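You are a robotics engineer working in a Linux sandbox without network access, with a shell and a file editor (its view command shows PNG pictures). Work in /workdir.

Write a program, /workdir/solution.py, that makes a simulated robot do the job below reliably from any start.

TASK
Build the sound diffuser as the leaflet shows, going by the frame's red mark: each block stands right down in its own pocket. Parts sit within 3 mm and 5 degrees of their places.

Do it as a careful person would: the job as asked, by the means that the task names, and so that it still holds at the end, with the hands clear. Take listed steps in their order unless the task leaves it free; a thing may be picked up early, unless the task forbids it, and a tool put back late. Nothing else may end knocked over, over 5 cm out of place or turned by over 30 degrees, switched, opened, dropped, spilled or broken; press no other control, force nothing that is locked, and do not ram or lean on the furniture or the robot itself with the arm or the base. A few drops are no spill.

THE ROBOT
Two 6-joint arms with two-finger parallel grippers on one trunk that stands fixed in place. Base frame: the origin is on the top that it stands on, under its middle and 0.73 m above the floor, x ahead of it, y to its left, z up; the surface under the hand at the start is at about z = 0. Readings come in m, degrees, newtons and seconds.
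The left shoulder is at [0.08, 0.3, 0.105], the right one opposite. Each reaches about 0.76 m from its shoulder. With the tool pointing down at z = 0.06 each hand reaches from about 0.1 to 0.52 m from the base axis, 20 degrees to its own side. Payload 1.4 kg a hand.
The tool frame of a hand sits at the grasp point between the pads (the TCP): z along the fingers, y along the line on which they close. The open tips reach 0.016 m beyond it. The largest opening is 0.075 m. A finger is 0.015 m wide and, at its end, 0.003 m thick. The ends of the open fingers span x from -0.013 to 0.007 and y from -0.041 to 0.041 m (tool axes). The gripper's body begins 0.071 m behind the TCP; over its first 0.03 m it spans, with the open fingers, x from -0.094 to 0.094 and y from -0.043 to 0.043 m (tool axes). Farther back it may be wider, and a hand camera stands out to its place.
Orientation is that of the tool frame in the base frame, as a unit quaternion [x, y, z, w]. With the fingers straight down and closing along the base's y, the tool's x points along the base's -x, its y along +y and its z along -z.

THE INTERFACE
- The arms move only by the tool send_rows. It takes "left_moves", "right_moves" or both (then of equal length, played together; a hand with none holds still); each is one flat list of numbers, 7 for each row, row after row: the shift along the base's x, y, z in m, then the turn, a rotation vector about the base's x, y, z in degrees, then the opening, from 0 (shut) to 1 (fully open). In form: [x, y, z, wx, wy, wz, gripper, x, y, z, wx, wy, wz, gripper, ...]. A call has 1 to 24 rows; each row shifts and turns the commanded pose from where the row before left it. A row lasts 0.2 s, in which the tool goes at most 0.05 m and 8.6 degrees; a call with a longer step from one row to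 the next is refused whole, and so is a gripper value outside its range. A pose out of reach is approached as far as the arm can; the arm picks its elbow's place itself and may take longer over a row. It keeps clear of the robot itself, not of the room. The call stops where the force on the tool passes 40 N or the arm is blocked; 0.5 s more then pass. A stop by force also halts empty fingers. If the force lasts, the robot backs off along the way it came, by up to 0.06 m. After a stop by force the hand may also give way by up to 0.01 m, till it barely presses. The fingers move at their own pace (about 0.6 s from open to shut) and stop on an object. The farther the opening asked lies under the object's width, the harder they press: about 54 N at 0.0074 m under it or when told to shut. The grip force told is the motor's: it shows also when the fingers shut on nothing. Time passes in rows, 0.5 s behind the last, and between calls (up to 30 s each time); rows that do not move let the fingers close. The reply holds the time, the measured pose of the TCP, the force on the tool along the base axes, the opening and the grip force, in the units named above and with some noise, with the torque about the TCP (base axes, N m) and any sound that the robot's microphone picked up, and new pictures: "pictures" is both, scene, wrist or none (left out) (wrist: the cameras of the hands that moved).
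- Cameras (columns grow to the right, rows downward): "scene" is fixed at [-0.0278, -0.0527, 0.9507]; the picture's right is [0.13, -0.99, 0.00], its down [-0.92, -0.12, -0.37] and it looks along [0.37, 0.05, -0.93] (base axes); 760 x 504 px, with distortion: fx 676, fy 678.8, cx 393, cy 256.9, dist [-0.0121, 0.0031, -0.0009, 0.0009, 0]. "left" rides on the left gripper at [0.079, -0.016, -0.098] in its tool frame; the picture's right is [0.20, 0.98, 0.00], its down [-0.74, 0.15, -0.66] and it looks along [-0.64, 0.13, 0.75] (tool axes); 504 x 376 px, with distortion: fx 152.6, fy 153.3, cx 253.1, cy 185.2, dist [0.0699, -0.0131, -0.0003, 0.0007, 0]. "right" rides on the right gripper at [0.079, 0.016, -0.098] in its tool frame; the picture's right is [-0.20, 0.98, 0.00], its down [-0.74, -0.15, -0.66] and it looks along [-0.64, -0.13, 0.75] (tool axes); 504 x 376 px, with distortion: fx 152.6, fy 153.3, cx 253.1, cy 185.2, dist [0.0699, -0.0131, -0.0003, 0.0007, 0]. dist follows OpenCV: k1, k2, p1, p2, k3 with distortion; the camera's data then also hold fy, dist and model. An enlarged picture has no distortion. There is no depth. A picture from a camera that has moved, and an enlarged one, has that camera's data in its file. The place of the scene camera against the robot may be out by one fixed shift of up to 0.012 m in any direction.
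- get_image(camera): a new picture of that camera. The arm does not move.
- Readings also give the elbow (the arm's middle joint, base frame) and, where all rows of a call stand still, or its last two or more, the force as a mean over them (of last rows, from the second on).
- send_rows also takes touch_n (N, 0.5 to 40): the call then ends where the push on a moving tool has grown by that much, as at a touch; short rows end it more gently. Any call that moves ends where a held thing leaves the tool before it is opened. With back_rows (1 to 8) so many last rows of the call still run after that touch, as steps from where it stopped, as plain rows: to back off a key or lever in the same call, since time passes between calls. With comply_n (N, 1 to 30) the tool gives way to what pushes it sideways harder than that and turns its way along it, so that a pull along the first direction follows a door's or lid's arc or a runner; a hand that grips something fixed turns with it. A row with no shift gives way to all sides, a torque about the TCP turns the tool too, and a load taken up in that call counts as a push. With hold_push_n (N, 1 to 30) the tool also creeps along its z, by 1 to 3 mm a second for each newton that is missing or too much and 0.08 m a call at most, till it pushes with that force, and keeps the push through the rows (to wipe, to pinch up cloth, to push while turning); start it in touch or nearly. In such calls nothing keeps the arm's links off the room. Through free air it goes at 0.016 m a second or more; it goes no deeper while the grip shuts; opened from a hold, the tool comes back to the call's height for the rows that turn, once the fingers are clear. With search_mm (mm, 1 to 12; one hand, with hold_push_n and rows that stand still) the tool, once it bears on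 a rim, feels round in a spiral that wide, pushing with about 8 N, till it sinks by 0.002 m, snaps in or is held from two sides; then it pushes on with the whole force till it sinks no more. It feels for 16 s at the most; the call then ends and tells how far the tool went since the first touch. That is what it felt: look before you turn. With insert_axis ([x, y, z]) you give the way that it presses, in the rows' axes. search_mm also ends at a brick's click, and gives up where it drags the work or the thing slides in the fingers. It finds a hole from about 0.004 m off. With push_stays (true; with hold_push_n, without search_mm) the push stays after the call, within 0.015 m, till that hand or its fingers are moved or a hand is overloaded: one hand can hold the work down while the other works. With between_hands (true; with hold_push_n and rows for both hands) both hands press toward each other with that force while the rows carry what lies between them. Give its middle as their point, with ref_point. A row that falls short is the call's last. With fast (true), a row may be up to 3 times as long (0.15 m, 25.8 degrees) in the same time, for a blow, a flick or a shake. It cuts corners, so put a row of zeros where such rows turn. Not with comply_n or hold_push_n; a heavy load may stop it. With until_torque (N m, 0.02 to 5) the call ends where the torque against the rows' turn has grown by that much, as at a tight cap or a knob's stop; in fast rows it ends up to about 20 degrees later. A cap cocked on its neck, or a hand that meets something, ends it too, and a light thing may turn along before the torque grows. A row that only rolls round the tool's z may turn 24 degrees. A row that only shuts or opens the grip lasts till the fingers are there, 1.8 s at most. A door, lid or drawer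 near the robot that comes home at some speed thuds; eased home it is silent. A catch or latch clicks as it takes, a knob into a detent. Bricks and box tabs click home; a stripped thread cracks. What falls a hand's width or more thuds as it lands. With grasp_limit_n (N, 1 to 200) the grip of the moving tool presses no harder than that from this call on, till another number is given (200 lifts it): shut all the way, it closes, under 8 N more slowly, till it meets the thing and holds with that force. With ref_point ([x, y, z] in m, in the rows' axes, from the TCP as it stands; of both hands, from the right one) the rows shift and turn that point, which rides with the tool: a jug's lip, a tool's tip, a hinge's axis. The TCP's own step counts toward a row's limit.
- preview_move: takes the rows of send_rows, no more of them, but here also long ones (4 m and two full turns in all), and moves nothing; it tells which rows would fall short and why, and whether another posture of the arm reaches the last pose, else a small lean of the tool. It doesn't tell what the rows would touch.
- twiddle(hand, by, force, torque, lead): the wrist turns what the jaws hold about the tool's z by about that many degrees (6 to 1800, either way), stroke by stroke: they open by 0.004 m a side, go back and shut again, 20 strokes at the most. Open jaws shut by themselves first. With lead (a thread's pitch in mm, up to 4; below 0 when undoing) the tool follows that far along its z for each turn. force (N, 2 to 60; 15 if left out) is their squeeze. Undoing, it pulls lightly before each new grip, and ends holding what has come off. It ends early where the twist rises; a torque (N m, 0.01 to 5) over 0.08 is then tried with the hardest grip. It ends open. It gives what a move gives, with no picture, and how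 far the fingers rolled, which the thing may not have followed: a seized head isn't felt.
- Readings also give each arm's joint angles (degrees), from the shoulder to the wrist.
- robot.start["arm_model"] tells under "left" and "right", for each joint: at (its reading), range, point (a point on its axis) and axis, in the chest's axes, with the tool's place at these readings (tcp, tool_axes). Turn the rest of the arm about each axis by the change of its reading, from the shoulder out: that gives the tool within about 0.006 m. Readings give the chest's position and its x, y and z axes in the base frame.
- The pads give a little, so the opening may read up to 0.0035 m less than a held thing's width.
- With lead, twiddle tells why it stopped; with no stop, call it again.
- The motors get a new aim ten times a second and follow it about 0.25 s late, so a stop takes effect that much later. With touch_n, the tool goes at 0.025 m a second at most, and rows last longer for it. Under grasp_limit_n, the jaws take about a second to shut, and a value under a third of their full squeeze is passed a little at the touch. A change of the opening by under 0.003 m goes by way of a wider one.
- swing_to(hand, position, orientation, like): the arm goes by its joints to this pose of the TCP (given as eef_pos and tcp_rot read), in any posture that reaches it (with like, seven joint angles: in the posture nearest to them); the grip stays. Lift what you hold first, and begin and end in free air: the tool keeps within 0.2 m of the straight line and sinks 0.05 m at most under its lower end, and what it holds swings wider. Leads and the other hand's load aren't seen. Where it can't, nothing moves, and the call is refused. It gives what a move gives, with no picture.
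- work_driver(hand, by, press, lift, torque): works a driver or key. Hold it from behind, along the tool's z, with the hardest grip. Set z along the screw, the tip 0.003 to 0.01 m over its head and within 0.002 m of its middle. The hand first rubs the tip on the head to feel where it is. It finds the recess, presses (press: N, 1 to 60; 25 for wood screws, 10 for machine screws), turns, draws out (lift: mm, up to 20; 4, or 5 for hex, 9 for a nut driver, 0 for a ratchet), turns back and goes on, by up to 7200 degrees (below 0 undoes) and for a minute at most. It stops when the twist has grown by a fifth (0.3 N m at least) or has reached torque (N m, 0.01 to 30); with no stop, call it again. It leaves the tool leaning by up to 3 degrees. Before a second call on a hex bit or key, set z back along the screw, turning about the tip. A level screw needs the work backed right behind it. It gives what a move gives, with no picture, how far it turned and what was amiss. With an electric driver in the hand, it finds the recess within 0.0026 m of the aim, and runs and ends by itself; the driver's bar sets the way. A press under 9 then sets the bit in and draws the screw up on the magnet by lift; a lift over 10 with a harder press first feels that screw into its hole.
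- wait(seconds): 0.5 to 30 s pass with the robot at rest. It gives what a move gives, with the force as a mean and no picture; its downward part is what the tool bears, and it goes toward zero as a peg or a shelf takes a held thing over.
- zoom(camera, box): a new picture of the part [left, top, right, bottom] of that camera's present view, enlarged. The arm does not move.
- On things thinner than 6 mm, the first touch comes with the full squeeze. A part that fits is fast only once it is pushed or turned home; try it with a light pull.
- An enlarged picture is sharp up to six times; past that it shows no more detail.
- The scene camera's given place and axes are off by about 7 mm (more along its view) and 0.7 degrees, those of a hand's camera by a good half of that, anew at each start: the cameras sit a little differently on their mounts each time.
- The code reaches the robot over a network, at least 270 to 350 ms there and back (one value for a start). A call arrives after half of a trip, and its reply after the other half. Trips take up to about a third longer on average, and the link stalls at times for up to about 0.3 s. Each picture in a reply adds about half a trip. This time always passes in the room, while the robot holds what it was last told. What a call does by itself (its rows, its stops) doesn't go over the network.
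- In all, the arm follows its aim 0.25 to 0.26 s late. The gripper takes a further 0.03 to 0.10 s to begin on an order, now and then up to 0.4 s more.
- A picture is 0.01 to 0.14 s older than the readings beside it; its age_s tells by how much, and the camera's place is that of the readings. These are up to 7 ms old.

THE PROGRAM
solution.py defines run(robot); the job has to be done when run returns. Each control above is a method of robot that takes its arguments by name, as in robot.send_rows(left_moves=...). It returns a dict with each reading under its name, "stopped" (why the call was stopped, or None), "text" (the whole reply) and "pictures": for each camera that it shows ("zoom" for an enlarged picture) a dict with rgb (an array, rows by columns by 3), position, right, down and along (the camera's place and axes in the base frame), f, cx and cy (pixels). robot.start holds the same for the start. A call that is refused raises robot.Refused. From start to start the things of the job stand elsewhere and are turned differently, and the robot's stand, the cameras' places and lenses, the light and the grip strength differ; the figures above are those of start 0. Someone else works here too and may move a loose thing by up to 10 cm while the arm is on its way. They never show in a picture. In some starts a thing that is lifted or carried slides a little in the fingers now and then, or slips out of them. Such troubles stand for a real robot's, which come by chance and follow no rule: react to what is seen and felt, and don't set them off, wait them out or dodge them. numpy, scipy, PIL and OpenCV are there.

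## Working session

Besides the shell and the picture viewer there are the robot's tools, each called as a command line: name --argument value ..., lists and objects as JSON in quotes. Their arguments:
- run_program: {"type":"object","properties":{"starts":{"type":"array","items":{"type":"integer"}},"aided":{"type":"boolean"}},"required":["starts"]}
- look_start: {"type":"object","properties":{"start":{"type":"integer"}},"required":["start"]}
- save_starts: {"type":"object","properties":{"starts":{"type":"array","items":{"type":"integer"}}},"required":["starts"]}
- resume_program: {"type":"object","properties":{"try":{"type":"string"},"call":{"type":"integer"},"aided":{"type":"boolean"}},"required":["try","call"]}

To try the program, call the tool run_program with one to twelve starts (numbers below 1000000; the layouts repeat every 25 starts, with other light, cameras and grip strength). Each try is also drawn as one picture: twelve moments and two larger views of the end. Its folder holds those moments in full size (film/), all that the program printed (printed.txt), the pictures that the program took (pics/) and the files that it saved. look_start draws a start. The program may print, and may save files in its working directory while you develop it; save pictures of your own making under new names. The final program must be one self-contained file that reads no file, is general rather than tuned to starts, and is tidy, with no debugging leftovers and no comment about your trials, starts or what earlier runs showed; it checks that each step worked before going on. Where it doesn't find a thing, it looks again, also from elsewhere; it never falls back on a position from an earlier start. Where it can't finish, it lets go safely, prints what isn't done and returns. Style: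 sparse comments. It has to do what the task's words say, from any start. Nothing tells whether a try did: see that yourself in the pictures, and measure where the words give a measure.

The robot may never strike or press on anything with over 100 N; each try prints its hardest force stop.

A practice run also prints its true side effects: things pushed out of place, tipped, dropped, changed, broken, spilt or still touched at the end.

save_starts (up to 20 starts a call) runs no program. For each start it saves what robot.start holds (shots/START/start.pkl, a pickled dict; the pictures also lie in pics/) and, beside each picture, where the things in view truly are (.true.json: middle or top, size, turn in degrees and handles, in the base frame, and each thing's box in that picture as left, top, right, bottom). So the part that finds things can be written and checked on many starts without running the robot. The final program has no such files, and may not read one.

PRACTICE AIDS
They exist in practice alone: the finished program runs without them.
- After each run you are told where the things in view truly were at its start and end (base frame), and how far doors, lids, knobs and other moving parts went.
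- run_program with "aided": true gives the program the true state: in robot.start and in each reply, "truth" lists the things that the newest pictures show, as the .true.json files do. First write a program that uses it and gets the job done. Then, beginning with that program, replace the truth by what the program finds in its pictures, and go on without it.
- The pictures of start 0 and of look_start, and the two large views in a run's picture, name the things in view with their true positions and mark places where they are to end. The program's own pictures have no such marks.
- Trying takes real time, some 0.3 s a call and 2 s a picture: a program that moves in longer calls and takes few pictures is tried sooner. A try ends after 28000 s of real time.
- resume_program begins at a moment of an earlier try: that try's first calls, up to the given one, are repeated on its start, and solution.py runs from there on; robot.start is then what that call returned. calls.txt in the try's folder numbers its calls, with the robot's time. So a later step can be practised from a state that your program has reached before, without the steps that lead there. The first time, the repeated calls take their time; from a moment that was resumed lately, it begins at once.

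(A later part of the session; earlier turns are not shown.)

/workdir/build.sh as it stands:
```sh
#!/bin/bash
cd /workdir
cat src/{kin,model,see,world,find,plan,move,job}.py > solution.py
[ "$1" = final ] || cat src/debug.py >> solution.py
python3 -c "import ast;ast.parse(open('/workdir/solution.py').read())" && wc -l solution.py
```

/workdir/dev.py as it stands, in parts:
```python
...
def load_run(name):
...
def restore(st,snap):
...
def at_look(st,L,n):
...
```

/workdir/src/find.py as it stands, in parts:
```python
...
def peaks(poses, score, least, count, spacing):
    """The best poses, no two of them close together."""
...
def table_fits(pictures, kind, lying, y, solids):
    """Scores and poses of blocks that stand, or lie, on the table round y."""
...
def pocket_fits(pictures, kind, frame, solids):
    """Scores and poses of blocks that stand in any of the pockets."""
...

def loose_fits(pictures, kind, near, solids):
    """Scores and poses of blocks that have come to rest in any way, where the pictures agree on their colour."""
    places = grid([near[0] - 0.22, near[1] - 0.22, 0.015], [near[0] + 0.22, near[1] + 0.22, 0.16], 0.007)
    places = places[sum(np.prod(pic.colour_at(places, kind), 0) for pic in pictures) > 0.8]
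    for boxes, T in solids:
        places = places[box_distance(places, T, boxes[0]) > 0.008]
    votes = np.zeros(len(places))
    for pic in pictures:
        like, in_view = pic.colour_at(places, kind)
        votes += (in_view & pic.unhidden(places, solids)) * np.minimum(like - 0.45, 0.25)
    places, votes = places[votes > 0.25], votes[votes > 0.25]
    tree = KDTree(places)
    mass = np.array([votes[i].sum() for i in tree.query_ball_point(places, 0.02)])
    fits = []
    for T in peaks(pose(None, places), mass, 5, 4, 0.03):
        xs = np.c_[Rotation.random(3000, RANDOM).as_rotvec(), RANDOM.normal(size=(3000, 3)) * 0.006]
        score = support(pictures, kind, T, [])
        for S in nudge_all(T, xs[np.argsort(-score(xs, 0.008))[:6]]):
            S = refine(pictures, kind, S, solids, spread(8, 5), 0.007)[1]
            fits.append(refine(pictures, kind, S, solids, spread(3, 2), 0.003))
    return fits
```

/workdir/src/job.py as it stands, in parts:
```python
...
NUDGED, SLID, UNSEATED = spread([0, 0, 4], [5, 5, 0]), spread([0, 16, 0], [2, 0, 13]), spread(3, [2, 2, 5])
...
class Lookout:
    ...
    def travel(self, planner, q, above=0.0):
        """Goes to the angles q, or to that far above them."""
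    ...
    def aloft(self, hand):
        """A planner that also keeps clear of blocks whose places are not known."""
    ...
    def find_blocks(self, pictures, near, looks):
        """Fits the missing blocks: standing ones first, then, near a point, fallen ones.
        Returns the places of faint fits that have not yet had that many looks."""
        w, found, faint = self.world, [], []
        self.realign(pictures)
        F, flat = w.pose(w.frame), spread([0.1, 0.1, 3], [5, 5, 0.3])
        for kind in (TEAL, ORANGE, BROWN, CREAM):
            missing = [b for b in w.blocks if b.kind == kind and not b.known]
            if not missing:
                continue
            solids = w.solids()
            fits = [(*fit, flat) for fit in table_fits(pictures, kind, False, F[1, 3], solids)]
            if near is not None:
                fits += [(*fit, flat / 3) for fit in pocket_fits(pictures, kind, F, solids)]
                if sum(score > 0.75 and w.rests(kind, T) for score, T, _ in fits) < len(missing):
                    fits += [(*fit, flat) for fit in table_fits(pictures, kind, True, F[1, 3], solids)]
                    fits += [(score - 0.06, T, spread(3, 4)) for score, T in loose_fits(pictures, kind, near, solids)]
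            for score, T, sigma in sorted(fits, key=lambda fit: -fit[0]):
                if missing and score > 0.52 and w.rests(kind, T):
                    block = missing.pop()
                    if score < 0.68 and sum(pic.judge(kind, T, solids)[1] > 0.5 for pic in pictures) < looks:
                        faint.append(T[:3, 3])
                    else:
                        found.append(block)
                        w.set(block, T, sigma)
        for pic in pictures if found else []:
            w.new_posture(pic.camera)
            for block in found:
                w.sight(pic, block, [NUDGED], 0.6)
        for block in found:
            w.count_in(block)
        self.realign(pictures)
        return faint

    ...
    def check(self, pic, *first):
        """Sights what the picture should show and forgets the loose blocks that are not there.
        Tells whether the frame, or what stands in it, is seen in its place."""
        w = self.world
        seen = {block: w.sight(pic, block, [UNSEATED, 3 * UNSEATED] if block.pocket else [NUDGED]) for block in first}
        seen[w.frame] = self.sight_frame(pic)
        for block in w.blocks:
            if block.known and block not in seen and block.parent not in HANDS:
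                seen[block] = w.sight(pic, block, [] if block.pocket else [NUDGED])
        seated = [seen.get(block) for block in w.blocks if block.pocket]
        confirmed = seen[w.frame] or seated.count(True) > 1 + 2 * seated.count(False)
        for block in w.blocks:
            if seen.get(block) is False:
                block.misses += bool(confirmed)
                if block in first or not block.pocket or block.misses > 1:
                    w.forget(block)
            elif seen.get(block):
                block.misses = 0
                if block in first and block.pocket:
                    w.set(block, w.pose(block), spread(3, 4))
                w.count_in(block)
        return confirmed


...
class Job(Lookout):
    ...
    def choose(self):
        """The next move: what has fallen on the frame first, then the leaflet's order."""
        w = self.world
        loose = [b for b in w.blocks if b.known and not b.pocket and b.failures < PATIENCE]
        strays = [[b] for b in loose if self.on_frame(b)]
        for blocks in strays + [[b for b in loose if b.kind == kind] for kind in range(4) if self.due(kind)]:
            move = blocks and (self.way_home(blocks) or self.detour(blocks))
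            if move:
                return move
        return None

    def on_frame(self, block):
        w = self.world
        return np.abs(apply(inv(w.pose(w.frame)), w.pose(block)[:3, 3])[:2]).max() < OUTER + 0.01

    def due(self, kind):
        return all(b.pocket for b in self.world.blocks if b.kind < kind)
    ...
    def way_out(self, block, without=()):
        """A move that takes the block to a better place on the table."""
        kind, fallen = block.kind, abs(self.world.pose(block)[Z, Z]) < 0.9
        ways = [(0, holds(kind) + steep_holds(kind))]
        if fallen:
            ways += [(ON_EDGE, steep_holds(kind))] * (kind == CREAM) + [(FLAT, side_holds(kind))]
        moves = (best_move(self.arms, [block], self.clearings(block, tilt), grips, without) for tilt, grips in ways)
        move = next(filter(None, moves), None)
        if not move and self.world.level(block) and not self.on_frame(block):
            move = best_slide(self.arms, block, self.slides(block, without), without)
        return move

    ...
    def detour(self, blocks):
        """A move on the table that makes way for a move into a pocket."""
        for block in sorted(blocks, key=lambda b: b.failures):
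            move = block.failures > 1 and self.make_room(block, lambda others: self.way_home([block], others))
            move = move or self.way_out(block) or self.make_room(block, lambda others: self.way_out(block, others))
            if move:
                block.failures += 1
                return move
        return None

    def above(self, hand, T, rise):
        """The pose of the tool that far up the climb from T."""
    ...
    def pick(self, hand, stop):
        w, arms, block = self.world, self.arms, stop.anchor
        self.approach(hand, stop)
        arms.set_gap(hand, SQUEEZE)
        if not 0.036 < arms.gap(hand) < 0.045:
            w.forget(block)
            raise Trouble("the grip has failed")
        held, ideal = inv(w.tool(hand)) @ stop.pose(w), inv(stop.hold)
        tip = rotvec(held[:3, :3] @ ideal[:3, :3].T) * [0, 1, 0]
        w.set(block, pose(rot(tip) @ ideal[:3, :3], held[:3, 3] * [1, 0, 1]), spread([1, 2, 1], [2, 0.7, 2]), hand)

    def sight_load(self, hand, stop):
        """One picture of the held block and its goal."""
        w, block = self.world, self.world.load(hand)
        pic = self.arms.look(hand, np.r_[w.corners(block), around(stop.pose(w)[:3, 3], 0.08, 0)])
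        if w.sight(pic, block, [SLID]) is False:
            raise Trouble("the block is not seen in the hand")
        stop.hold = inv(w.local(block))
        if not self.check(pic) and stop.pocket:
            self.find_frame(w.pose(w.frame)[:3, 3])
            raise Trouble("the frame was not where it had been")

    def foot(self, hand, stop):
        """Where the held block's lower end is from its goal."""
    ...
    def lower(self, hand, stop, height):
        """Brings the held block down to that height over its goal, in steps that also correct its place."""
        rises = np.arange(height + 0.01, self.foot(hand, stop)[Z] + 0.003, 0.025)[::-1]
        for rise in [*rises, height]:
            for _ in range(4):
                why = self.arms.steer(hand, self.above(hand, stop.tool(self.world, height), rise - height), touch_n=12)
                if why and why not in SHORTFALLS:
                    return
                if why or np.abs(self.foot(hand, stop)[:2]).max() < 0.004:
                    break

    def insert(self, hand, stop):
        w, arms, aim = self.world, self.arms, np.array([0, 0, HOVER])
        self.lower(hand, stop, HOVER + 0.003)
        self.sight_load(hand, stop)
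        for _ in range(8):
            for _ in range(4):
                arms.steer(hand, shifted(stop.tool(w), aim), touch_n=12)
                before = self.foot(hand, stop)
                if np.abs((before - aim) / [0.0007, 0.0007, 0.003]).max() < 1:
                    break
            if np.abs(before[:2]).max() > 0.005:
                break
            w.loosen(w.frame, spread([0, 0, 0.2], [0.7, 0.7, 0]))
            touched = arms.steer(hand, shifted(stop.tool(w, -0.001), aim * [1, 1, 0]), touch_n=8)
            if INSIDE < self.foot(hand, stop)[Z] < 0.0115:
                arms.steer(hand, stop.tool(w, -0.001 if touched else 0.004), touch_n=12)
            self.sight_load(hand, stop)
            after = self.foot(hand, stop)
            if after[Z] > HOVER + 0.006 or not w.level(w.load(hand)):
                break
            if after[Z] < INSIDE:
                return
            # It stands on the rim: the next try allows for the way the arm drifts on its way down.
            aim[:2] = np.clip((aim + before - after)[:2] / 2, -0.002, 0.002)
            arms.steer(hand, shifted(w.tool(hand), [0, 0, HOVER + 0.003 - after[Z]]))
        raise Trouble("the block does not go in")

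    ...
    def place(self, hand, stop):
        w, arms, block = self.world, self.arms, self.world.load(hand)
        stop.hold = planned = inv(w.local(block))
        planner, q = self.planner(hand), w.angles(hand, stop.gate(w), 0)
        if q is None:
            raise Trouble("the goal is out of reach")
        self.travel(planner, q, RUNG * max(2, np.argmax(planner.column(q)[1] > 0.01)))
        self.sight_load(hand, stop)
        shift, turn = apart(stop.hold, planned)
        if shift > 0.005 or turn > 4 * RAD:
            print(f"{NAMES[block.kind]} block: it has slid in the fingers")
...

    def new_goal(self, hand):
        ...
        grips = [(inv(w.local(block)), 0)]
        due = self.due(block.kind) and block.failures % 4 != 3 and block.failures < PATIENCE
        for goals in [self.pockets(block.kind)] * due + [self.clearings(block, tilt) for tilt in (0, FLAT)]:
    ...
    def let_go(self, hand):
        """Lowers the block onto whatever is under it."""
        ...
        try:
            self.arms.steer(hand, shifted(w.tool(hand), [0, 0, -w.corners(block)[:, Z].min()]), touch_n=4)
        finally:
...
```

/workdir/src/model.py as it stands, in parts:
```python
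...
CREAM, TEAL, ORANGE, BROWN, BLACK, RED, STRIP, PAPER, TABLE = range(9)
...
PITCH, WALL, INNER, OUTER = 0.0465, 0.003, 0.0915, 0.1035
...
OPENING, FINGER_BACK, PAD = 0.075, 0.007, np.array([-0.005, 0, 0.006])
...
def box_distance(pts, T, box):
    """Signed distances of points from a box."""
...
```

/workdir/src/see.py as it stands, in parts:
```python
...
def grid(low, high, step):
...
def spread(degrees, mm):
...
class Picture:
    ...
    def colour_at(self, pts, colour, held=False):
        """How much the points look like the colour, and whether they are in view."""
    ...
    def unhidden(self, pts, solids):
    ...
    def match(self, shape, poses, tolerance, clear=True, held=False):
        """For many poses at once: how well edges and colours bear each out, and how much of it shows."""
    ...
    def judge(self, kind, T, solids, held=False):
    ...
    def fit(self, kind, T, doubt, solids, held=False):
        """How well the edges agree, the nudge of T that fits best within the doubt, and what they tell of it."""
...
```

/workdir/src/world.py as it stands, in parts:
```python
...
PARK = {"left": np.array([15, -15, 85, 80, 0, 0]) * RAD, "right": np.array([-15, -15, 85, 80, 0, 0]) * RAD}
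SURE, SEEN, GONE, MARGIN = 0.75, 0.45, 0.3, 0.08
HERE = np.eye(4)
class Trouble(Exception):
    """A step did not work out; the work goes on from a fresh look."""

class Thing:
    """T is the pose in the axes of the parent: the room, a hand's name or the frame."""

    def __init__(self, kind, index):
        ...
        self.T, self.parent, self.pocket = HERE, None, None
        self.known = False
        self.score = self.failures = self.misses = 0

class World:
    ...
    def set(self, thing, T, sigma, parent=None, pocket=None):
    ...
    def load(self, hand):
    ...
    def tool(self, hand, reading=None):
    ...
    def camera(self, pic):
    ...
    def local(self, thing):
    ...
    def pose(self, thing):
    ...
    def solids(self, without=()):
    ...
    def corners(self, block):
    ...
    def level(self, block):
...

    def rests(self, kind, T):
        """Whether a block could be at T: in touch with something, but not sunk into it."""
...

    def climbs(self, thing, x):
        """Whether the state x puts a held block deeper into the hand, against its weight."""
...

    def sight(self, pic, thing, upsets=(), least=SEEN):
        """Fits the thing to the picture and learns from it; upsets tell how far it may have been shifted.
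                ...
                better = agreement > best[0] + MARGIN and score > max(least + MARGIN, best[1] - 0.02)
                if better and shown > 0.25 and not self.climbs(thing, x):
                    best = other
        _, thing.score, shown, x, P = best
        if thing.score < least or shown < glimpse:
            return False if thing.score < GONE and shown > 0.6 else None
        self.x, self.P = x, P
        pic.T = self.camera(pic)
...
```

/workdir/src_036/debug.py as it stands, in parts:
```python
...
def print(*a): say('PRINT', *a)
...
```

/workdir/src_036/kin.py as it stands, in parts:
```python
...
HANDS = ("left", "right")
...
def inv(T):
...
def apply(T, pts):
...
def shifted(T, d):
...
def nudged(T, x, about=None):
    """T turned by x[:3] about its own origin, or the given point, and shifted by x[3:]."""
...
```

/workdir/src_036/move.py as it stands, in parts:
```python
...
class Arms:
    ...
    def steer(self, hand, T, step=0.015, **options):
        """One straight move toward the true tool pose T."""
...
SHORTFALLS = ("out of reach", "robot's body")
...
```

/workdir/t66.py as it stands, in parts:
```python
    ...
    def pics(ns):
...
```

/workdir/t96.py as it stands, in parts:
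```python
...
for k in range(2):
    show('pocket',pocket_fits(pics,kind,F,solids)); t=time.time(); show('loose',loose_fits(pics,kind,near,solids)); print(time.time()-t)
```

```bash
cd /workdir && cat t99.py | head -30; cat > t114.py <<'EOF'
import glob,re,pickle,numpy as np
for f in sorted(glob.glob('runs/0[23][0-9]_start*/log.txt')):
    T=open(f).read().split('\n'); seated=set(); last=''; ev=[]; ns=0
    for l in T:
        m=re.match(r'\s+#(\d+)',l)
        if m: last=m[1]
        m=re.match(r'SEATED (b\d+) True',l)
        if m: seated.add(m[1])
        m=re.match(r'\s+see (b\d+) False (\S+)',l)
        if m and m[1] in seated: ev.append(f'#{last} {m[1]} {m[2]}')
        m=re.match(r'FORGET (b\d+)',l)
        if m and m[1] in seated: ev.append(f'#{last} FORGET {m[1]}'); seated.discard(m[1])
    if ev: print(f.split('/')[1],len(ev),'; '.join(ev[:10]))
EOF
python3 t114.py | cut -c1-330
```

```text
import pickle,numpy as np
np.set_printoptions(precision=2,suppress=True,linewidth=200)
D=pickle.load(open('tmp/seated0.pkl','rb'))+pickle.load(open('tmp/seated1.pkl','rb'))
bad=[d for d in D if '45017' in d[0] and d[2]==1]
good=[d for d in D if not('45017' in d[0] and d[2]==1) and not('44023' in d[0] and d[1]>375)]
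for d in bad: print(d[1],d[3],np.array(d[4:7]),d[7] and (np.array(d[7][:3]),np.round(d[7][3]*[57,57,57,1e3,1e3,1e3]).tolist()))
for lo,hi in ((.3,.5),(.5,.7),(.7,1.1)):
  for k in range(4):
    A=np.array([d[4:7] for d in good if lo<d[6]<=hi and d[2]//4==k]); print(lo,k,len(A),np.percentile(A[:,0],[0,.3,1,5,50]),np.percentile(A[:,1],[0,.3,1,5,50]))
print('gains')
for d in good:
    if d[7] and d[7][0]>d[4]+.2 and d[7][1]>d[5]+.05: print(d[0][9:],d[1],d[2],d[3],np.array(d[4:7]),np.array(d[7][:3]),np.round(d[7][3]*[57,57,57,1e3,1e3,1e3]).tolist())
023_start147 2 #211 b1 0.74/0.22; #215 b1 0.44/0.05
036_start44023 5 #448 b0 0.10/0.05; #448 b7 0.24/0.23; #448 b9 0.17/0.18; #448 b10 0.08/0.07; #460 b8 0.05/0.24
036_start45017 1 #168 b1 0.16/0.17
```

```bash
cd /workdir && cat > t115.py <<'EOF'
import pickle,numpy as np
np.set_printoptions(precision=2,suppress=True,linewidth=200)
D=pickle.load(open('tmp/seated0.pkl','rb'))+pickle.load(open('tmp/seated1.pkl','rb'))
good=[d for d in D if not('45017' in d[0] and d[2]==1) and not('44023' in d[0] and d[1]>375)]
print(len(good),len({d[0] for d in good}))
for d in good:
    if d[5]<.52 and d[6]>.45: print(d[0][9:],d[1],d[2],d[3],np.array(d[4:7]))
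EOF
python3 t115.py; awk '/#205 /,/#222 /' runs/023_start147/log.txt | cut -c1-170; awk '/#99 /,/#112 /' runs/036_start45017/log.txt | cut -c1-200
```

```text
5827 24
500093 228 2 True [0.42 0.51 0.55]
45017 388 15 None [0.13 0.32 0.46]
45017 391 4 None [0.23 0.44 0.57]
45017 391 15 None [0.19 0.25 0.58]
46004 364 7 None [0.27 0.51 0.45]
46004 364 14 None [0.21 0.43 0.53]
  #205 look l f 424 drift [-1.5, -0.5, -0.5]
      see frame True 0.58/0.98 0.61/0.98 [-0.0, -1.1, 0.6] [-0.1, 0.0, -0.0]
FOUND 15 faint [] leaflets [[517.0, -27.0], [461.0, 498.0]]
  #207 t368 l 26   tcp [389.0, 291.0, 208.0] miss [2.3, -1.4, 3.5] F [0.2, 0.4, 0.8] gap 0.0 
  #208 look l f 357 drift [-0.1, -0.8, 0.0]
      see frame None [0.0, -0.0, -0.0] [-0.0, 0.0, -0.0]
FOUND 15 faint [] leaflets [[517.0, -27.0], [461.0, 498.0]]
  #210 t380 l 28   tcp [457.0, 69.0, 230.0] miss [-0.8, 2.8, -0.6] F [-0.5, 0.3, -2.1] gap 0.0 
  #211 look l f 332 drift [-1.2, -0.2, -0.4]
      see frame True 0.77/0.96 [-0.1, -0.7, -0.4] [-0.2, -0.1, -0.0]
      see b1 False 0.74/0.22 [-0.0, 0.0, -0.0] [-0.0, -0.0, 0.0]
FOUND 15 faint [] leaflets [[517.0, -27.0], [461.0, 498.0]]
  #212 t387 l 8   tcp [380.0, 32.0, 208.0] miss [3.0, -0.9, -1.6] F [2.2, -1.7, 2.0] gap 0.0 
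  #213 look l f 323 drift [-1.2, 0.7, -0.7]
      see frame True 0.64/0.95 0.68/0.95 [-0.1, -1.4, 0.6] [-0.1, 0.1, -0.1]
      see b1 True 0.70/0.59 [-0.1, 0.1, -0.2] [-0.1, -0.1, -0.4]
      see b3 True 0.73/0.46 [0.2, -0.1, -0.0] [-0.0, 0.0, -0.3]
FOUND 15 faint [] leaflets [[517.0, -27.0], [461.0, 498.0]]
  #214 t396 l 7   tcp [403.0, 102.0, 379.0] miss [-0.0, -2.5, 2.3] F [0.2, 0.3, -0.4] gap 0.0 
  #215 look l f 469 drift [-1.2, 0.5, -0.8]
      see frame True 0.61/0.96 0.62/0.96 [0.0, -0.2, 0.3] [-0.0, 0.1, 0.0]
      see b1 False 0.44/0.05 [0.0, 0.0, -0.0] [0.0, -0.0, -0.0]
      see b9 True 0.71/0.54 0.73/0.54 [-0.1, -0.0, -0.0] [-0.0, -0.0, -0.1]
      see b2 False 0.46/0.14 0.42/0.11 [-0.0, -0.0, -0.0] [0.0, -0.0, 0.0]
      see b2 True 0.79/0.82 [0.4, 2.8, -1.3] [0.1, -0.1, 0.6]
FOUND 16 faint [] leaflets [[517.0, -27.0], [461.0, 498.0]]
PICK left b2 [463.0, 217.0, 15.0] lean 10 q [-12.0, 32.0, 83.0, 58.0, 8.0, 43.0] cost 0.0 cpu 76
  #218 t409 l 19   tcp [461.0, 221.0, 98.0] miss [1.0, -0.2, 4.0] F [-0.3, 0.0, -0.1] gap 0.055 
  #219 look l f 331 drift [0.2, -0.3, 0.2]
      see frame None [0.0, -0.0, -0.0] [0.0, 0.0, 0.0]
  #220 t411 l 4   tcp [461.0, 223.0, 63.0] miss [0.1, 1.4, -0.5] F [0.8, -1.1, 0.9] gap 0.055 
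  #221 look l f 768 drift [0.3, -0.4, -0.1]
      see frame None [0.0, -0.0, -0.0] [-0.0, -0.0, -0.0]
  #222 t413 l 3 {'touch_n': 12}  tcp [460.0, 222.0, 45.0] miss [-0.5, 0.2, 1.3] F [0.4, -0.3, 0.4] gap 0.055 
  #99 t227 l 3   tcp [485.0, 197.0, 34.0] miss [-0.1, 0.4, -0.9] F [-1.1, 0.4, 0.8] gap 0.041 
PLACE (2, 0) q [-52.0, 24.0, 91.0, 57.0, 7.0, 37.0] cost 2.1
  #100 t233 l 24  stopped in row 23 (left hand): the held thing left the tool; the commanded pose is now the measured one tcp [288.0, 9.0, 89.0] miss [-0.4, -0.8, -1.9] F [0.0, 0.4, 0.5] gap 0.03 foot
!! Trouble in travel stopped in row 23 (left hand): the held thing left the tool; the commanded pose is now the measured one
PRINT short block: stopped in row 23 (left hand): the held thing left the tool; the commanded pose is now the measured one
FORGET b1 [288.0, 4.0, 69.0]
  #101 t235 l 3   tcp [288.0, 9.0, 89.0] miss [-0.1, 0.0, 0.1] F [0.3, 0.6, 0.1] gap 0.055 
  #102 t237 l 8   tcp [287.0, 10.0, 149.0] miss [-0.9, 0.7, -0.1] F [-1.3, 1.1, 0.0] gap 0.055 
SEARCH [0.28797592 0.00389901 0.06929393]
VIEW left [290.0, -1.0, 20.0]
  #103 t242 l 21   tcp [262.0, -86.0, 219.0] miss [1.9, -0.9, -1.7] F [2.5, -2.4, 1.4] gap 0.055 
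  #104 look l f 330 drift [-0.9, 0.2, -0.3]
      see frame True 0.61/0.84 0.61/0.84 [-1.0, -1.0, 0.8] [-0.3, 0.1, -0.1]
VIEW left [290.0, -1.0, 20.0]
  #105 t247 l 14   tcp [266.0, 22.0, 233.0] miss [0.6, -0.6, 0.8] F [-1.4, 0.1, -2.4] gap 0.055 
  #106 look l f 390 drift [0.2, -0.1, 0.3]
      see frame True 0.65/0.86 0.66/0.85 [0.1, -0.0, 1.4] [-0.1, 0.1, 0.1]
      see b2 True 0.68/0.57 0.69/0.57 [-0.0, -0.2, -0.4] [-0.1, -0.0, 0.0]
SEATED b1 True [1.7, -0.1, -0.0] [-0.0, 0.0]
FOUND 16 faint [] leaflets [[456.0, 454.0], [513.0, -70.0]]
PICK right b2 [360.0, 88.0, 15.0] lean 20 q [52.0, 42.0, 66.0, 51.0, -13.0, -41.0] cost 3.8 cpu 32
  #109 t254 l 14   tcp [286.0, 364.0, 274.0] miss [-0.3, -0.5, -0.4] F [-0.8, -0.6, 0.2] gap 0.055 
  #110 t259 r 21   tcp [360.0, 82.0, 92.0] miss [-0.1, 0.1, -3.8] F [2.6, 2.9, 1.8] gap 0.055 
  #111 look r f 339 drift [0.3, -1.0, -0.9]
      see b2 True 0.68/0.90 0.73/0.89 [-1.1, 3.3, 0.4] [0.4, 0.2, -0.1]
      see frame True 0.29/0.93 0.58/0.96 [0.6, -0.4, -0.3] [0.1, -0.0, 0.2]
  #112 t261 r 3   tcp [360.0, 81.0, 68.0] miss [-0.1, -0.1, 1.8] F [1.6, 0.8, 1.3] gap 0.055 
```

```bash
cd /workdir && python3 - <<'EOF'
s=open('/workdir/src/world.py').read()
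old=s[s.index('    def climbs(self'):s.index('    def sight(self, pic')]
new='''    def credible(self, thing, agreement, x):
        """A held block is taken to have moved only on good evidence, and never deeper into the hand."""
        moved = nudged(thing.T, x[thing.index]) @ inv(self.local(thing))
        return thing.parent not in HANDS or agreement > 0.65 and (apply(moved, PAD) - PAD)[Z] > -0.007

'''
s=s.replace(old,new).replace("and not self.climbs(thing, x):","and self.credible(thing, agreement, x):")
s=s.replace('''        if thing.score < least or shown < glimpse:
            return False if thing.score < GONE and shown > 0.6 else None
''','''        if thing.score < (ASKEW if thing.pocket else GONE) and shown > 0.6:
            return False
        if thing.score < least or shown < glimpse:
            return None
''').replace("SURE, SEEN, GONE, MARGIN = 0.75, 0.45, 0.3, 0.08","SURE, ASKEW, SEEN, GONE, MARGIN = 0.75, 0.5, 0.45, 0.3, 0.08")
open('/workdir/src/world.py','w').write(s)
EOF
cat > t116.py <<'EOF'
# searches near a point: block, looks, the pose it turned out to have
exec(open('dev.py').read())
out=[]
for f in sorted(glob.glob('runs/0[23][0-9]_start*/log.txt')):
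    T=open(f).read().split('\n'); cur=None; last=None
    for l in T:
        m=re.match(r'FORGET b(\d+)',l)
        if m: last=int(m[1])
        if l.startswith('SEARCH [') and last is not None: cur=[f.split('/')[1],last,[]]; out.append(cur)
        m=re.match(r'\s+#(\d+) look',l)
        if m and cur: cur[2].append(int(m[1]))
        if l.startswith(('PICK','DETOUR','FOUND 16')): cur=None
print(len(out),np.bincount([o[1]//4 for o in out]))
for o in out:
    if o[1]<4: print(o)
pickle.dump(out,open('tmp/searches.pkl','wb'))
EOF
python3 t116.py
```

```text
143 [58 39 27 19]
['020_start59', 2, [125, 127]]
['020_start67', 0, [135, 137]]
['020_start87', 1, [109, 112]]
['021_start82', 0, [136, 138]]
['021_start96', 1, [65, 67]]
['021_start96', 0, [141, 143]]
['022_start106', 2, [117, 120]]
['022_start109', 3, [134, 136]]
['022_start111', 0, [136, 138]]
['022_start112', 3, [117, 119]]
['022_start114', 0, [160, 163]]
['022_start121', 1, [147, 150]]
['023_start136', 0, [150, 154]]
['023_start136', 0, [170, 172]]
['023_start136', 0, [186, 188]]
['023_start136', 0, [202, 205]]
['023_start136', 0, [221, 223]]
['023_start139', 2, [175, 177]]
['023_start146', 0, [144, 146]]
['023_start147', 2, [201, 203, 205, 208, 211, 213, 215]]
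['023_start171', 1, [158, 160]]
['023_start172', 0, [177, 180]]
['024_start137', 1, [113, 116]]
['024_start149', 1, [94, 96]]
['024_start161', 0, [195, 197]]
['024_start164', 1, [177, 180]]
['024_start186', 0, [148, 150]]
['024_start196', 0, [180, 183]]
['024_start197', 1, [178, 180]]
['025_start4006', 3, [125, 127]]
['025_start6009', 0, [47, 50]]
['025_start6009', 3, [129, 131]]
['025_start8013', 0, [106, 109]]
['025_start9015', 1, [99, 102]]
['026_start14020', 3, [66, 68]]
['026_start15021', 0, [144, 146]]
['026_start19000', 1, [53, 55]]
['026_start20002', 2, [77, 79]]
['026_start21003', 2, [175, 177]]
['026_start22007', 0, [184, 186]]
['026_start23012', 3, [122, 124]]
['027_start25022', 0, [177, 179]]
['027_start26011', 0, [167, 170]]
['027_start27021', 0, [149, 151]]
['027_start28014', 2, [192, 195]]
['027_start29003', 0, [182, 184]]
['027_start35022', 2, [176, 178]]
['027_start36011', 0, [154, 157]]
['034_start31012', 2, [109, 112]]
['034_start500011', 0, [66, 69]]
['034_start500011', 1, [165, 167]]
['034_start500047', 2, [180, 183]]
['034_start500065', 1, [73, 76]]
['034_start500098', 0, [50, 53]]
['036_start45017', 1, [104, 106]]
['036_start48006', 1, [105, 107, 109, 113]]
['036_start48006', 3, [174, 176]]
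['036_start53013', 2, [123, 126]]
```

```bash
cd /workdir && cat > t117.py <<'EOF'
exec(open('dev.py').read())
def seeds(pictures,kind,near,solids,vote):
    places = grid([near[0] - 0.22, near[1] - 0.22, 0.015], [near[0] + 0.22, near[1] + 0.22, 0.16], 0.007)
    places = places[sum(np.prod(pic.colour_at(places, kind), 0) for pic in pictures) > 0.8]
    for boxes, T in solids:
        places = places[box_distance(places, T, boxes[0]) > 0.008]
    votes = np.zeros(len(places))
    for pic in pictures:
        like, in_view = pic.colour_at(places, kind)
        votes += (in_view & pic.unhidden(places, solids)) * vote(like,pic.colour_at(places,TABLE)[0])
    places, votes = places[votes > 0.25], votes[votes > 0.25]
    if not len(places): return []
    tree = KDTree(places)
    mass = np.array([votes[i].sum() for i in tree.query_ball_point(places, 0.02)])
    return peaks(pose(None, places), mass, 5, 12, 0.03)
V={'old':lambda l,t:np.minimum(l-.45,.25),'d':lambda l,t:np.minimum(l-np.maximum(.45,t),.25),'d8':lambda l,t:np.minimum(l-np.maximum(.45,.8*t),.25),'d6':lambda l,t:np.minimum(l-.3-.5*t,.25)}
part=int(sys.argv[1]); R=[]
for name,bi,ns in pickle.load(open('tmp/searches.pkl','rb'))[part::2]:
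    if len(ns)<2 or (bi>3 and hash(name)%3): continue
    try: st,L=load_run(name)
    except Exception: continue
    nxt=[l for l in L if l[0] in('pick','detour') and l[1]>=ns[-1]]
    if not nxt: continue
    w2=restore(st,nxt[0][3]); pics=[]
    for n in ns:
        w,P=at_look(st,L,n); P.T=w2.camera(P); pics.append(P)
    found=[b for b,a in zip(w2.blocks,w.blocks) if b.known and not a.known]
    if not found: continue
    b=found[0]; c=w2.pose(b)[:3,3]; near=w.blocks[bi].T[:3,3]
    r={v:next((k for k,T in enumerate(seeds(pics,b.kind,near,w2.solids([b]),f)) if np.linalg.norm(T[:3,3]-c)<.025),99) for v,f in V.items()}
    R.append((b.kind,r))
    if c[2]>.025 and b.kind==0: print(name,ns,c,r)
for k in (0,1,2,3): print(k,sum(a==k for a,_ in R),{v:sum(r[v]<4 for a,r in R if a==k) for v in V})
EOF
(python3 t117.py 0 & python3 t117.py 1; wait)
```

```text
0 26 {'old': 0, 'd': 24, 'd8': 23, 'd6': 22}
1 11 {'old': 11, 'd': 11, 'd8': 11, 'd6': 11}
2 6 {'old': 6, 'd': 6, 'd8': 6, 'd6': 6}
3 8 {'old': 7, 'd': 7, 'd8': 7, 'd6': 7}
036_start45017 [104, 106] [0.288 0.004 0.034] {'old': 7, 'd': 2, 'd8': 0, 'd6': 0}
036_start48006 [105, 107, 109, 113] [0.409 0.049 0.039] {'old': 3, 'd': 0, 'd8': 0, 'd6': 0}
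0 31 {'old': 1, 'd': 27, 'd8': 24, 'd6': 23}
1 9 {'old': 9, 'd': 9, 'd8': 9, 'd6': 9}
2 5 {'old': 5, 'd': 5, 'd8': 5, 'd6': 5}
3 3 {'old': 3, 'd': 3, 'd8': 3, 'd6': 3}
```

```bash
cd /workdir && python3 - <<'EOF'
s=open('/workdir/src/find.py').read()
s=s.replace('''def loose_fits(pictures, kind, near, solids):
    """Scores and poses of blocks that have come to rest in any way, where the pictures agree on their colour."""''','''def loose_fits(pictures, kind, near, hints, solids):
    """Scores and poses of blocks that rest in any way: at the hints, and where the pictures agree on their colour."""''')
s=s.replace('''        votes += (in_view & pic.unhidden(places, solids)) * np.minimum(like - 0.45, 0.25)
''','''        lead = like - np.maximum(pic.colour_at(places, TABLE)[0], 0.45)
        votes += (in_view & pic.unhidden(places, solids)) * np.minimum(lead, 0.25)
''')
s=s.replace("    for T in peaks(pose(None, places), mass, 5, 4, 0.03):\n        xs = np.c_","    for T in hints + peaks(pose(None, places), mass, 5, 4, 0.03):\n        xs = np.c_")
open('/workdir/src/find.py','w').write(s)

s=open('/workdir/src/job.py').read()
old=s[s.index("            if near is not None:\n                fits += [(*fit, flat / 3)"):s.index("        for pic in pictures if found else []:")]
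new='''            if near is not None and sum(score > 0.75 and w.rests(kind, T) for score, T, _ in fits) < len(missing):
                seated = [(score, T) for score, T in pocket_fits(pictures, kind, F, solids) if w.rests(kind, T)]
                loose = loose_fits(pictures, kind, near, [T for _, T in seated], solids)
                fits += [(*fit, flat / 3) for fit in seated] + [(score - 0.06, T, spread(3, 4)) for score, T in loose]
                fits += [(*fit, flat) for fit in table_fits(pictures, kind, True, F[1, 3], solids)]
            for score, T, sigma in sorted(fits, key=lambda fit: -fit[0]):
                if missing and score > 0.52 and w.rests(kind, T):
                    block, plain = missing.pop(), score > 0.68 and not w.over_frame(T)
                    if plain or sum(pic.judge(kind, T, solids)[1] > 0.5 for pic in pictures) >= looks:
                        found.append(block)
                        w.set(block, T, sigma)
                    else:
                        faint.append(T[:3, 3])
'''
s=s.replace(old,new)
s=s.replace('''        Returns the places of faint fits that have not yet had that many looks."""''','''        Returns the places of fits that are faint or on the frame and have not yet had that many looks."""''')
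s=s.replace('''    def on_frame(self, block):
        w = self.world
        return np.abs(apply(inv(w.pose(w.frame)), w.pose(block)[:3, 3])[:2]).max() < OUTER + 0.01

''','')
s=s.replace("if self.on_frame(b)]","if w.over_frame(w.pose(b))]")
s=s.replace('''        kind, fallen = block.kind, abs(self.world.pose(block)[Z, Z]) < 0.9
''','''        w, kind = self.world, block.kind
''').replace("        if fallen:\n","        if abs(w.pose(block)[Z, Z]) < 0.9:\n").replace("if not move and self.world.level(block) and not self.on_frame(block):","if not move and w.level(block) and not w.over_frame(w.pose(block)):")
s=s.replace('''                block.misses += bool(confirmed)
''','''                # A block that is still being looked for may hide it.
                block.misses += bool(confirmed) and all(b.known for b in w.blocks)
''')
open('/workdir/src/job.py','w').write(s)

s=open('/workdir/src/world.py').read()
s=s.replace('''    def rests(self, kind, T):''','''    def over_frame(self, T):
        return np.abs(apply(inv(self.pose(self.frame)), T[:3, 3])[:2]).max() < OUTER + 0.01

    def rests(self, kind, T):''')
s=s.replace('''        self.known = False
        self.score''','''        self.known = self.astray = False
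        self.score''')
s=s.replace('''class Thing:
''','''class Astray(Trouble):
    """The held block is not where it was taken to be; it has to be put down and gripped anew."""


class Thing:
''')
open('/workdir/src/world.py','w').write(s)

s=open('/workdir/src/job.py').read()
s=s.replace('''spread([1, 2, 1], [2, 0.7, 2]), hand)
''','''spread([1, 2, 1], [2, 0.7, 2]), hand)
        block.astray = False
''')
s=s.replace('''        if w.sight(pic, block, [SLID]) is False:
            raise Trouble("the block is not seen in the hand")
''','''        seen = w.sight(pic, block, [SLID])
        if seen is False or not seen and block.failures < 4:
            raise Astray("the block is not made out in the hand")
''')
old=s[s.index("            for _ in range(4):\n                why = self.arms.steer(hand, self.above"):s.index("    def insert(self")]
new='''            for _ in range(4):
                why = self.arms.steer(hand, self.above(hand, stop.tool(self.world, height), rise - height), touch_n=12)
                off = np.abs(self.foot(hand, stop))
                if why or off[:2].max() < 0.004:
                    break
            touched = why and why not in SHORTFALLS
            if touched and off[Z] > height + 0.006 or not why and off[:2].max() > 0.008:
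                raise Astray("the block meets something on its way down")
            if touched:
                return

'''
s=s.replace(old,new)
s=s.replace('''                arms.steer(hand, shifted(stop.tool(w), aim), touch_n=12)
                before = self.foot(hand, stop)
                if np.abs(''','''                why = arms.steer(hand, shifted(stop.tool(w), aim), touch_n=12)
                before = self.foot(hand, stop)
                if why or np.abs(''')
s=s.replace('''            raise Trouble("the goal is out of reach")
''','''            raise Trouble("the goal is out of reach")
        if block.astray:
            self.travel(self.aloft(hand), q, 0.05)
            return self.let_go(hand)
''')
s=s.replace("due = self.due(block.kind) and block.failures % 4 != 3 and","due = self.due(block.kind) and not block.astray and block.failures % 4 != 3 and")
s=s.replace("[0, 0, -w.corners(block)[:, Z].min()]), touch_n=4)","[0, 0, -w.corners(block)[:, Z].min() - 0.01]), touch_n=7)")
s=s.replace('''            block.failures += 1
            w.mishaps''','''            block.failures += 1
            block.astray |= isinstance(trouble, Astray)
            w.mishaps''')
open('/workdir/src/job.py','w').write(s)
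EOF
diff src_036/job.py src/job.py | grep -c '^[<>]'; awk 'length>120{print FILENAME": "FNR}' src/{kin,model,see,world,find,plan,move,job}.py
sed -i 's/loose_fits(pics,kind,near,solids)/loose_fits(pics,kind,near,[T for _,T in pocket_fits(pics,kind,F,solids)],solids)/' t96.py; python3 t96.py 036_start45017 1 104 106
```

```text
65
pocket 0.74 [-0.022  0.07   0.033] tilt 0 rests True [[0.48, 0.64], [0.89, 1.0]]
pocket 0.71 [-0.07  -0.025  0.033] tilt 0 rests False [[0.89, 0.52], [0.94, 0.66]]
pocket 0.67 [0.071 0.022 0.033] tilt 0 rests False [[0.83, 0.35], [0.96, 0.62]]
loose 0.84 [-0.023  0.077  0.042] tilt 31 rests True [[0.84, 0.88], [0.94, 1.0]]
loose 0.83 [-0.023  0.077  0.04 ] tilt 30 rests True [[0.87, 0.87], [0.95, 0.98]]
loose 0.83 [-0.023  0.078  0.039] tilt 30 rests True [[0.87, 0.84], [0.95, 0.97]]
loose 0.83 [-0.022  0.077  0.041] tilt 32 rests True [[0.85, 0.9], [0.94, 1.0]]
loose 0.83 [-0.023  0.078  0.04 ] tilt 31 rests True [[0.87, 0.85], [0.95, 0.97]]
loose 0.83 [-0.023  0.078  0.04 ] tilt 31 rests True [[0.87, 0.85], [0.94, 1.0]]
1.4113600254058838
pocket 0.74 [-0.022  0.07   0.033] tilt 0 rests True [[0.47, 0.63], [0.89, 1.0]]
pocket 0.69 [-0.07  -0.025  0.033] tilt 0 rests False [[0.9, 0.52], [0.92, 0.6]]
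pocket 0.67 [0.071 0.022 0.033] tilt 0 rests False [[0.85, 0.35], [0.97, 0.64]]
loose 0.84 [-0.023  0.077  0.042] tilt 30 rests True [[0.86, 0.9], [0.95, 1.0]]
loose 0.83 [-0.022  0.078  0.039] tilt 30 rests True [[0.87, 0.85], [0.95, 1.0]]
loose 0.83 [-0.023  0.077  0.039] tilt 30 rests True [[0.87, 0.85], [0.95, 1.0]]
loose 0.83 [-0.023  0.078  0.039] tilt 30 rests True [[0.87, 0.84], [0.95, 1.0]]
loose 0.83 [-0.022  0.077  0.039] tilt 33 rests True [[0.87, 0.88], [0.95, 1.0]]
loose 0.83 [-0.023  0.078  0.04 ] tilt 32 rests True [[0.85, 0.87], [0.94, 1.0]]
1.4187116622924805
```

```bash
cd /workdir && python3 mkresume.py 036_start45017 104 12
```

```text
2202 solution.py
```

resume_program --try "036_start45017" --call 104

```text
start 45017: the program ran to its end; ended at 445 s after 134 calls; force stops 0; side effects: none; picture: runs/037_start45017/film.png
truly, at the start (base frame, m): diffuser frame middle [0.319, -0.066, 0.016], turned -90.0 degrees; short block middle [0.215, -0.217, 0.015], turned 22.0 degrees; short block middle [0.154, -0.021, 0.015], turned -85.0 degrees; short block middle [0.491, 0.193, 0.015], turned -92.0 degrees; short block middle [0.368, 0.088, 0.015], turned -89.0 degrees; medium block middle [0.463, -0.142, 0.028], turned -98.0 degrees; medium block middle [0.164, -0.142, 0.028], turned -120.0 degrees; medium block middle [0.118, 0.154, 0.028], turned -55.0 degrees; medium block middle [0.301, -0.223, 0.028], turned -79.0 degrees; long block middle [0.471, -0.27, 0.04], turned -90.0 degrees; long block middle [0.294, 0.102, 0.04], turned -105.0 degrees; long block middle [0.304, 0.192, 0.04], turned -102.0 degrees; long block middle [0.375, -0.303, 0.04], turned -103.0 degrees; extra long block middle [0.428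, -0.375, 0.053], turned -86.0 degrees; extra long block middle [0.217, -0.325, 0.053], turned -76.0 degrees; extra long block middle [0.448, 0.084, 0.053], turned -140.0 degrees
truly, at the end (base frame, m): diffuser frame middle [0.319, -0.066, 0.016], turned -90.0 degrees; short block middle [0.389, -0.043, 0.033], turned 0.0 degrees; short block middle [0.249, -0.089, 0.033], turned -90.0 degrees; short block middle [0.343, -0.136, 0.033], turned -90.0 degrees; short block middle [0.296, 0.004, 0.033], turned -90.0 degrees; medium block middle [0.343, -0.043, 0.046], turned -90.0 degrees; medium block middle [0.249, 0.005, 0.046], turned -90.0 degrees; medium block middle [0.118, 0.154, 0.028], turned -55.0 degrees; medium block middle [0.296, -0.089, 0.046], turned -90.0 degrees; long block middle [0.471, -0.27, 0.04], turned -90.0 degrees; long block middle [0.294, 0.102, 0.04], turned -105.0 degrees; long block middle [0.304, 0.192, 0.04], turned -102.0 degrees; long block middle [0.375, -0.303, 0.04], turned -103.0 degrees; extra long block middle [0.428, -0.375, 0.053], turned -86.0 degrees; extra long block middle [0.217, -0.325, 0.053], turned -76.0 degrees; extra long block middle [0.448, 0.084, 0.053], turned -140.0 degrees
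seated 7 calls 134 sim 444.4 real 245 cpu 27 troubles ['short block: the block does not go in', 'Blocks that are not in their pockets: medium, long, lo']
```

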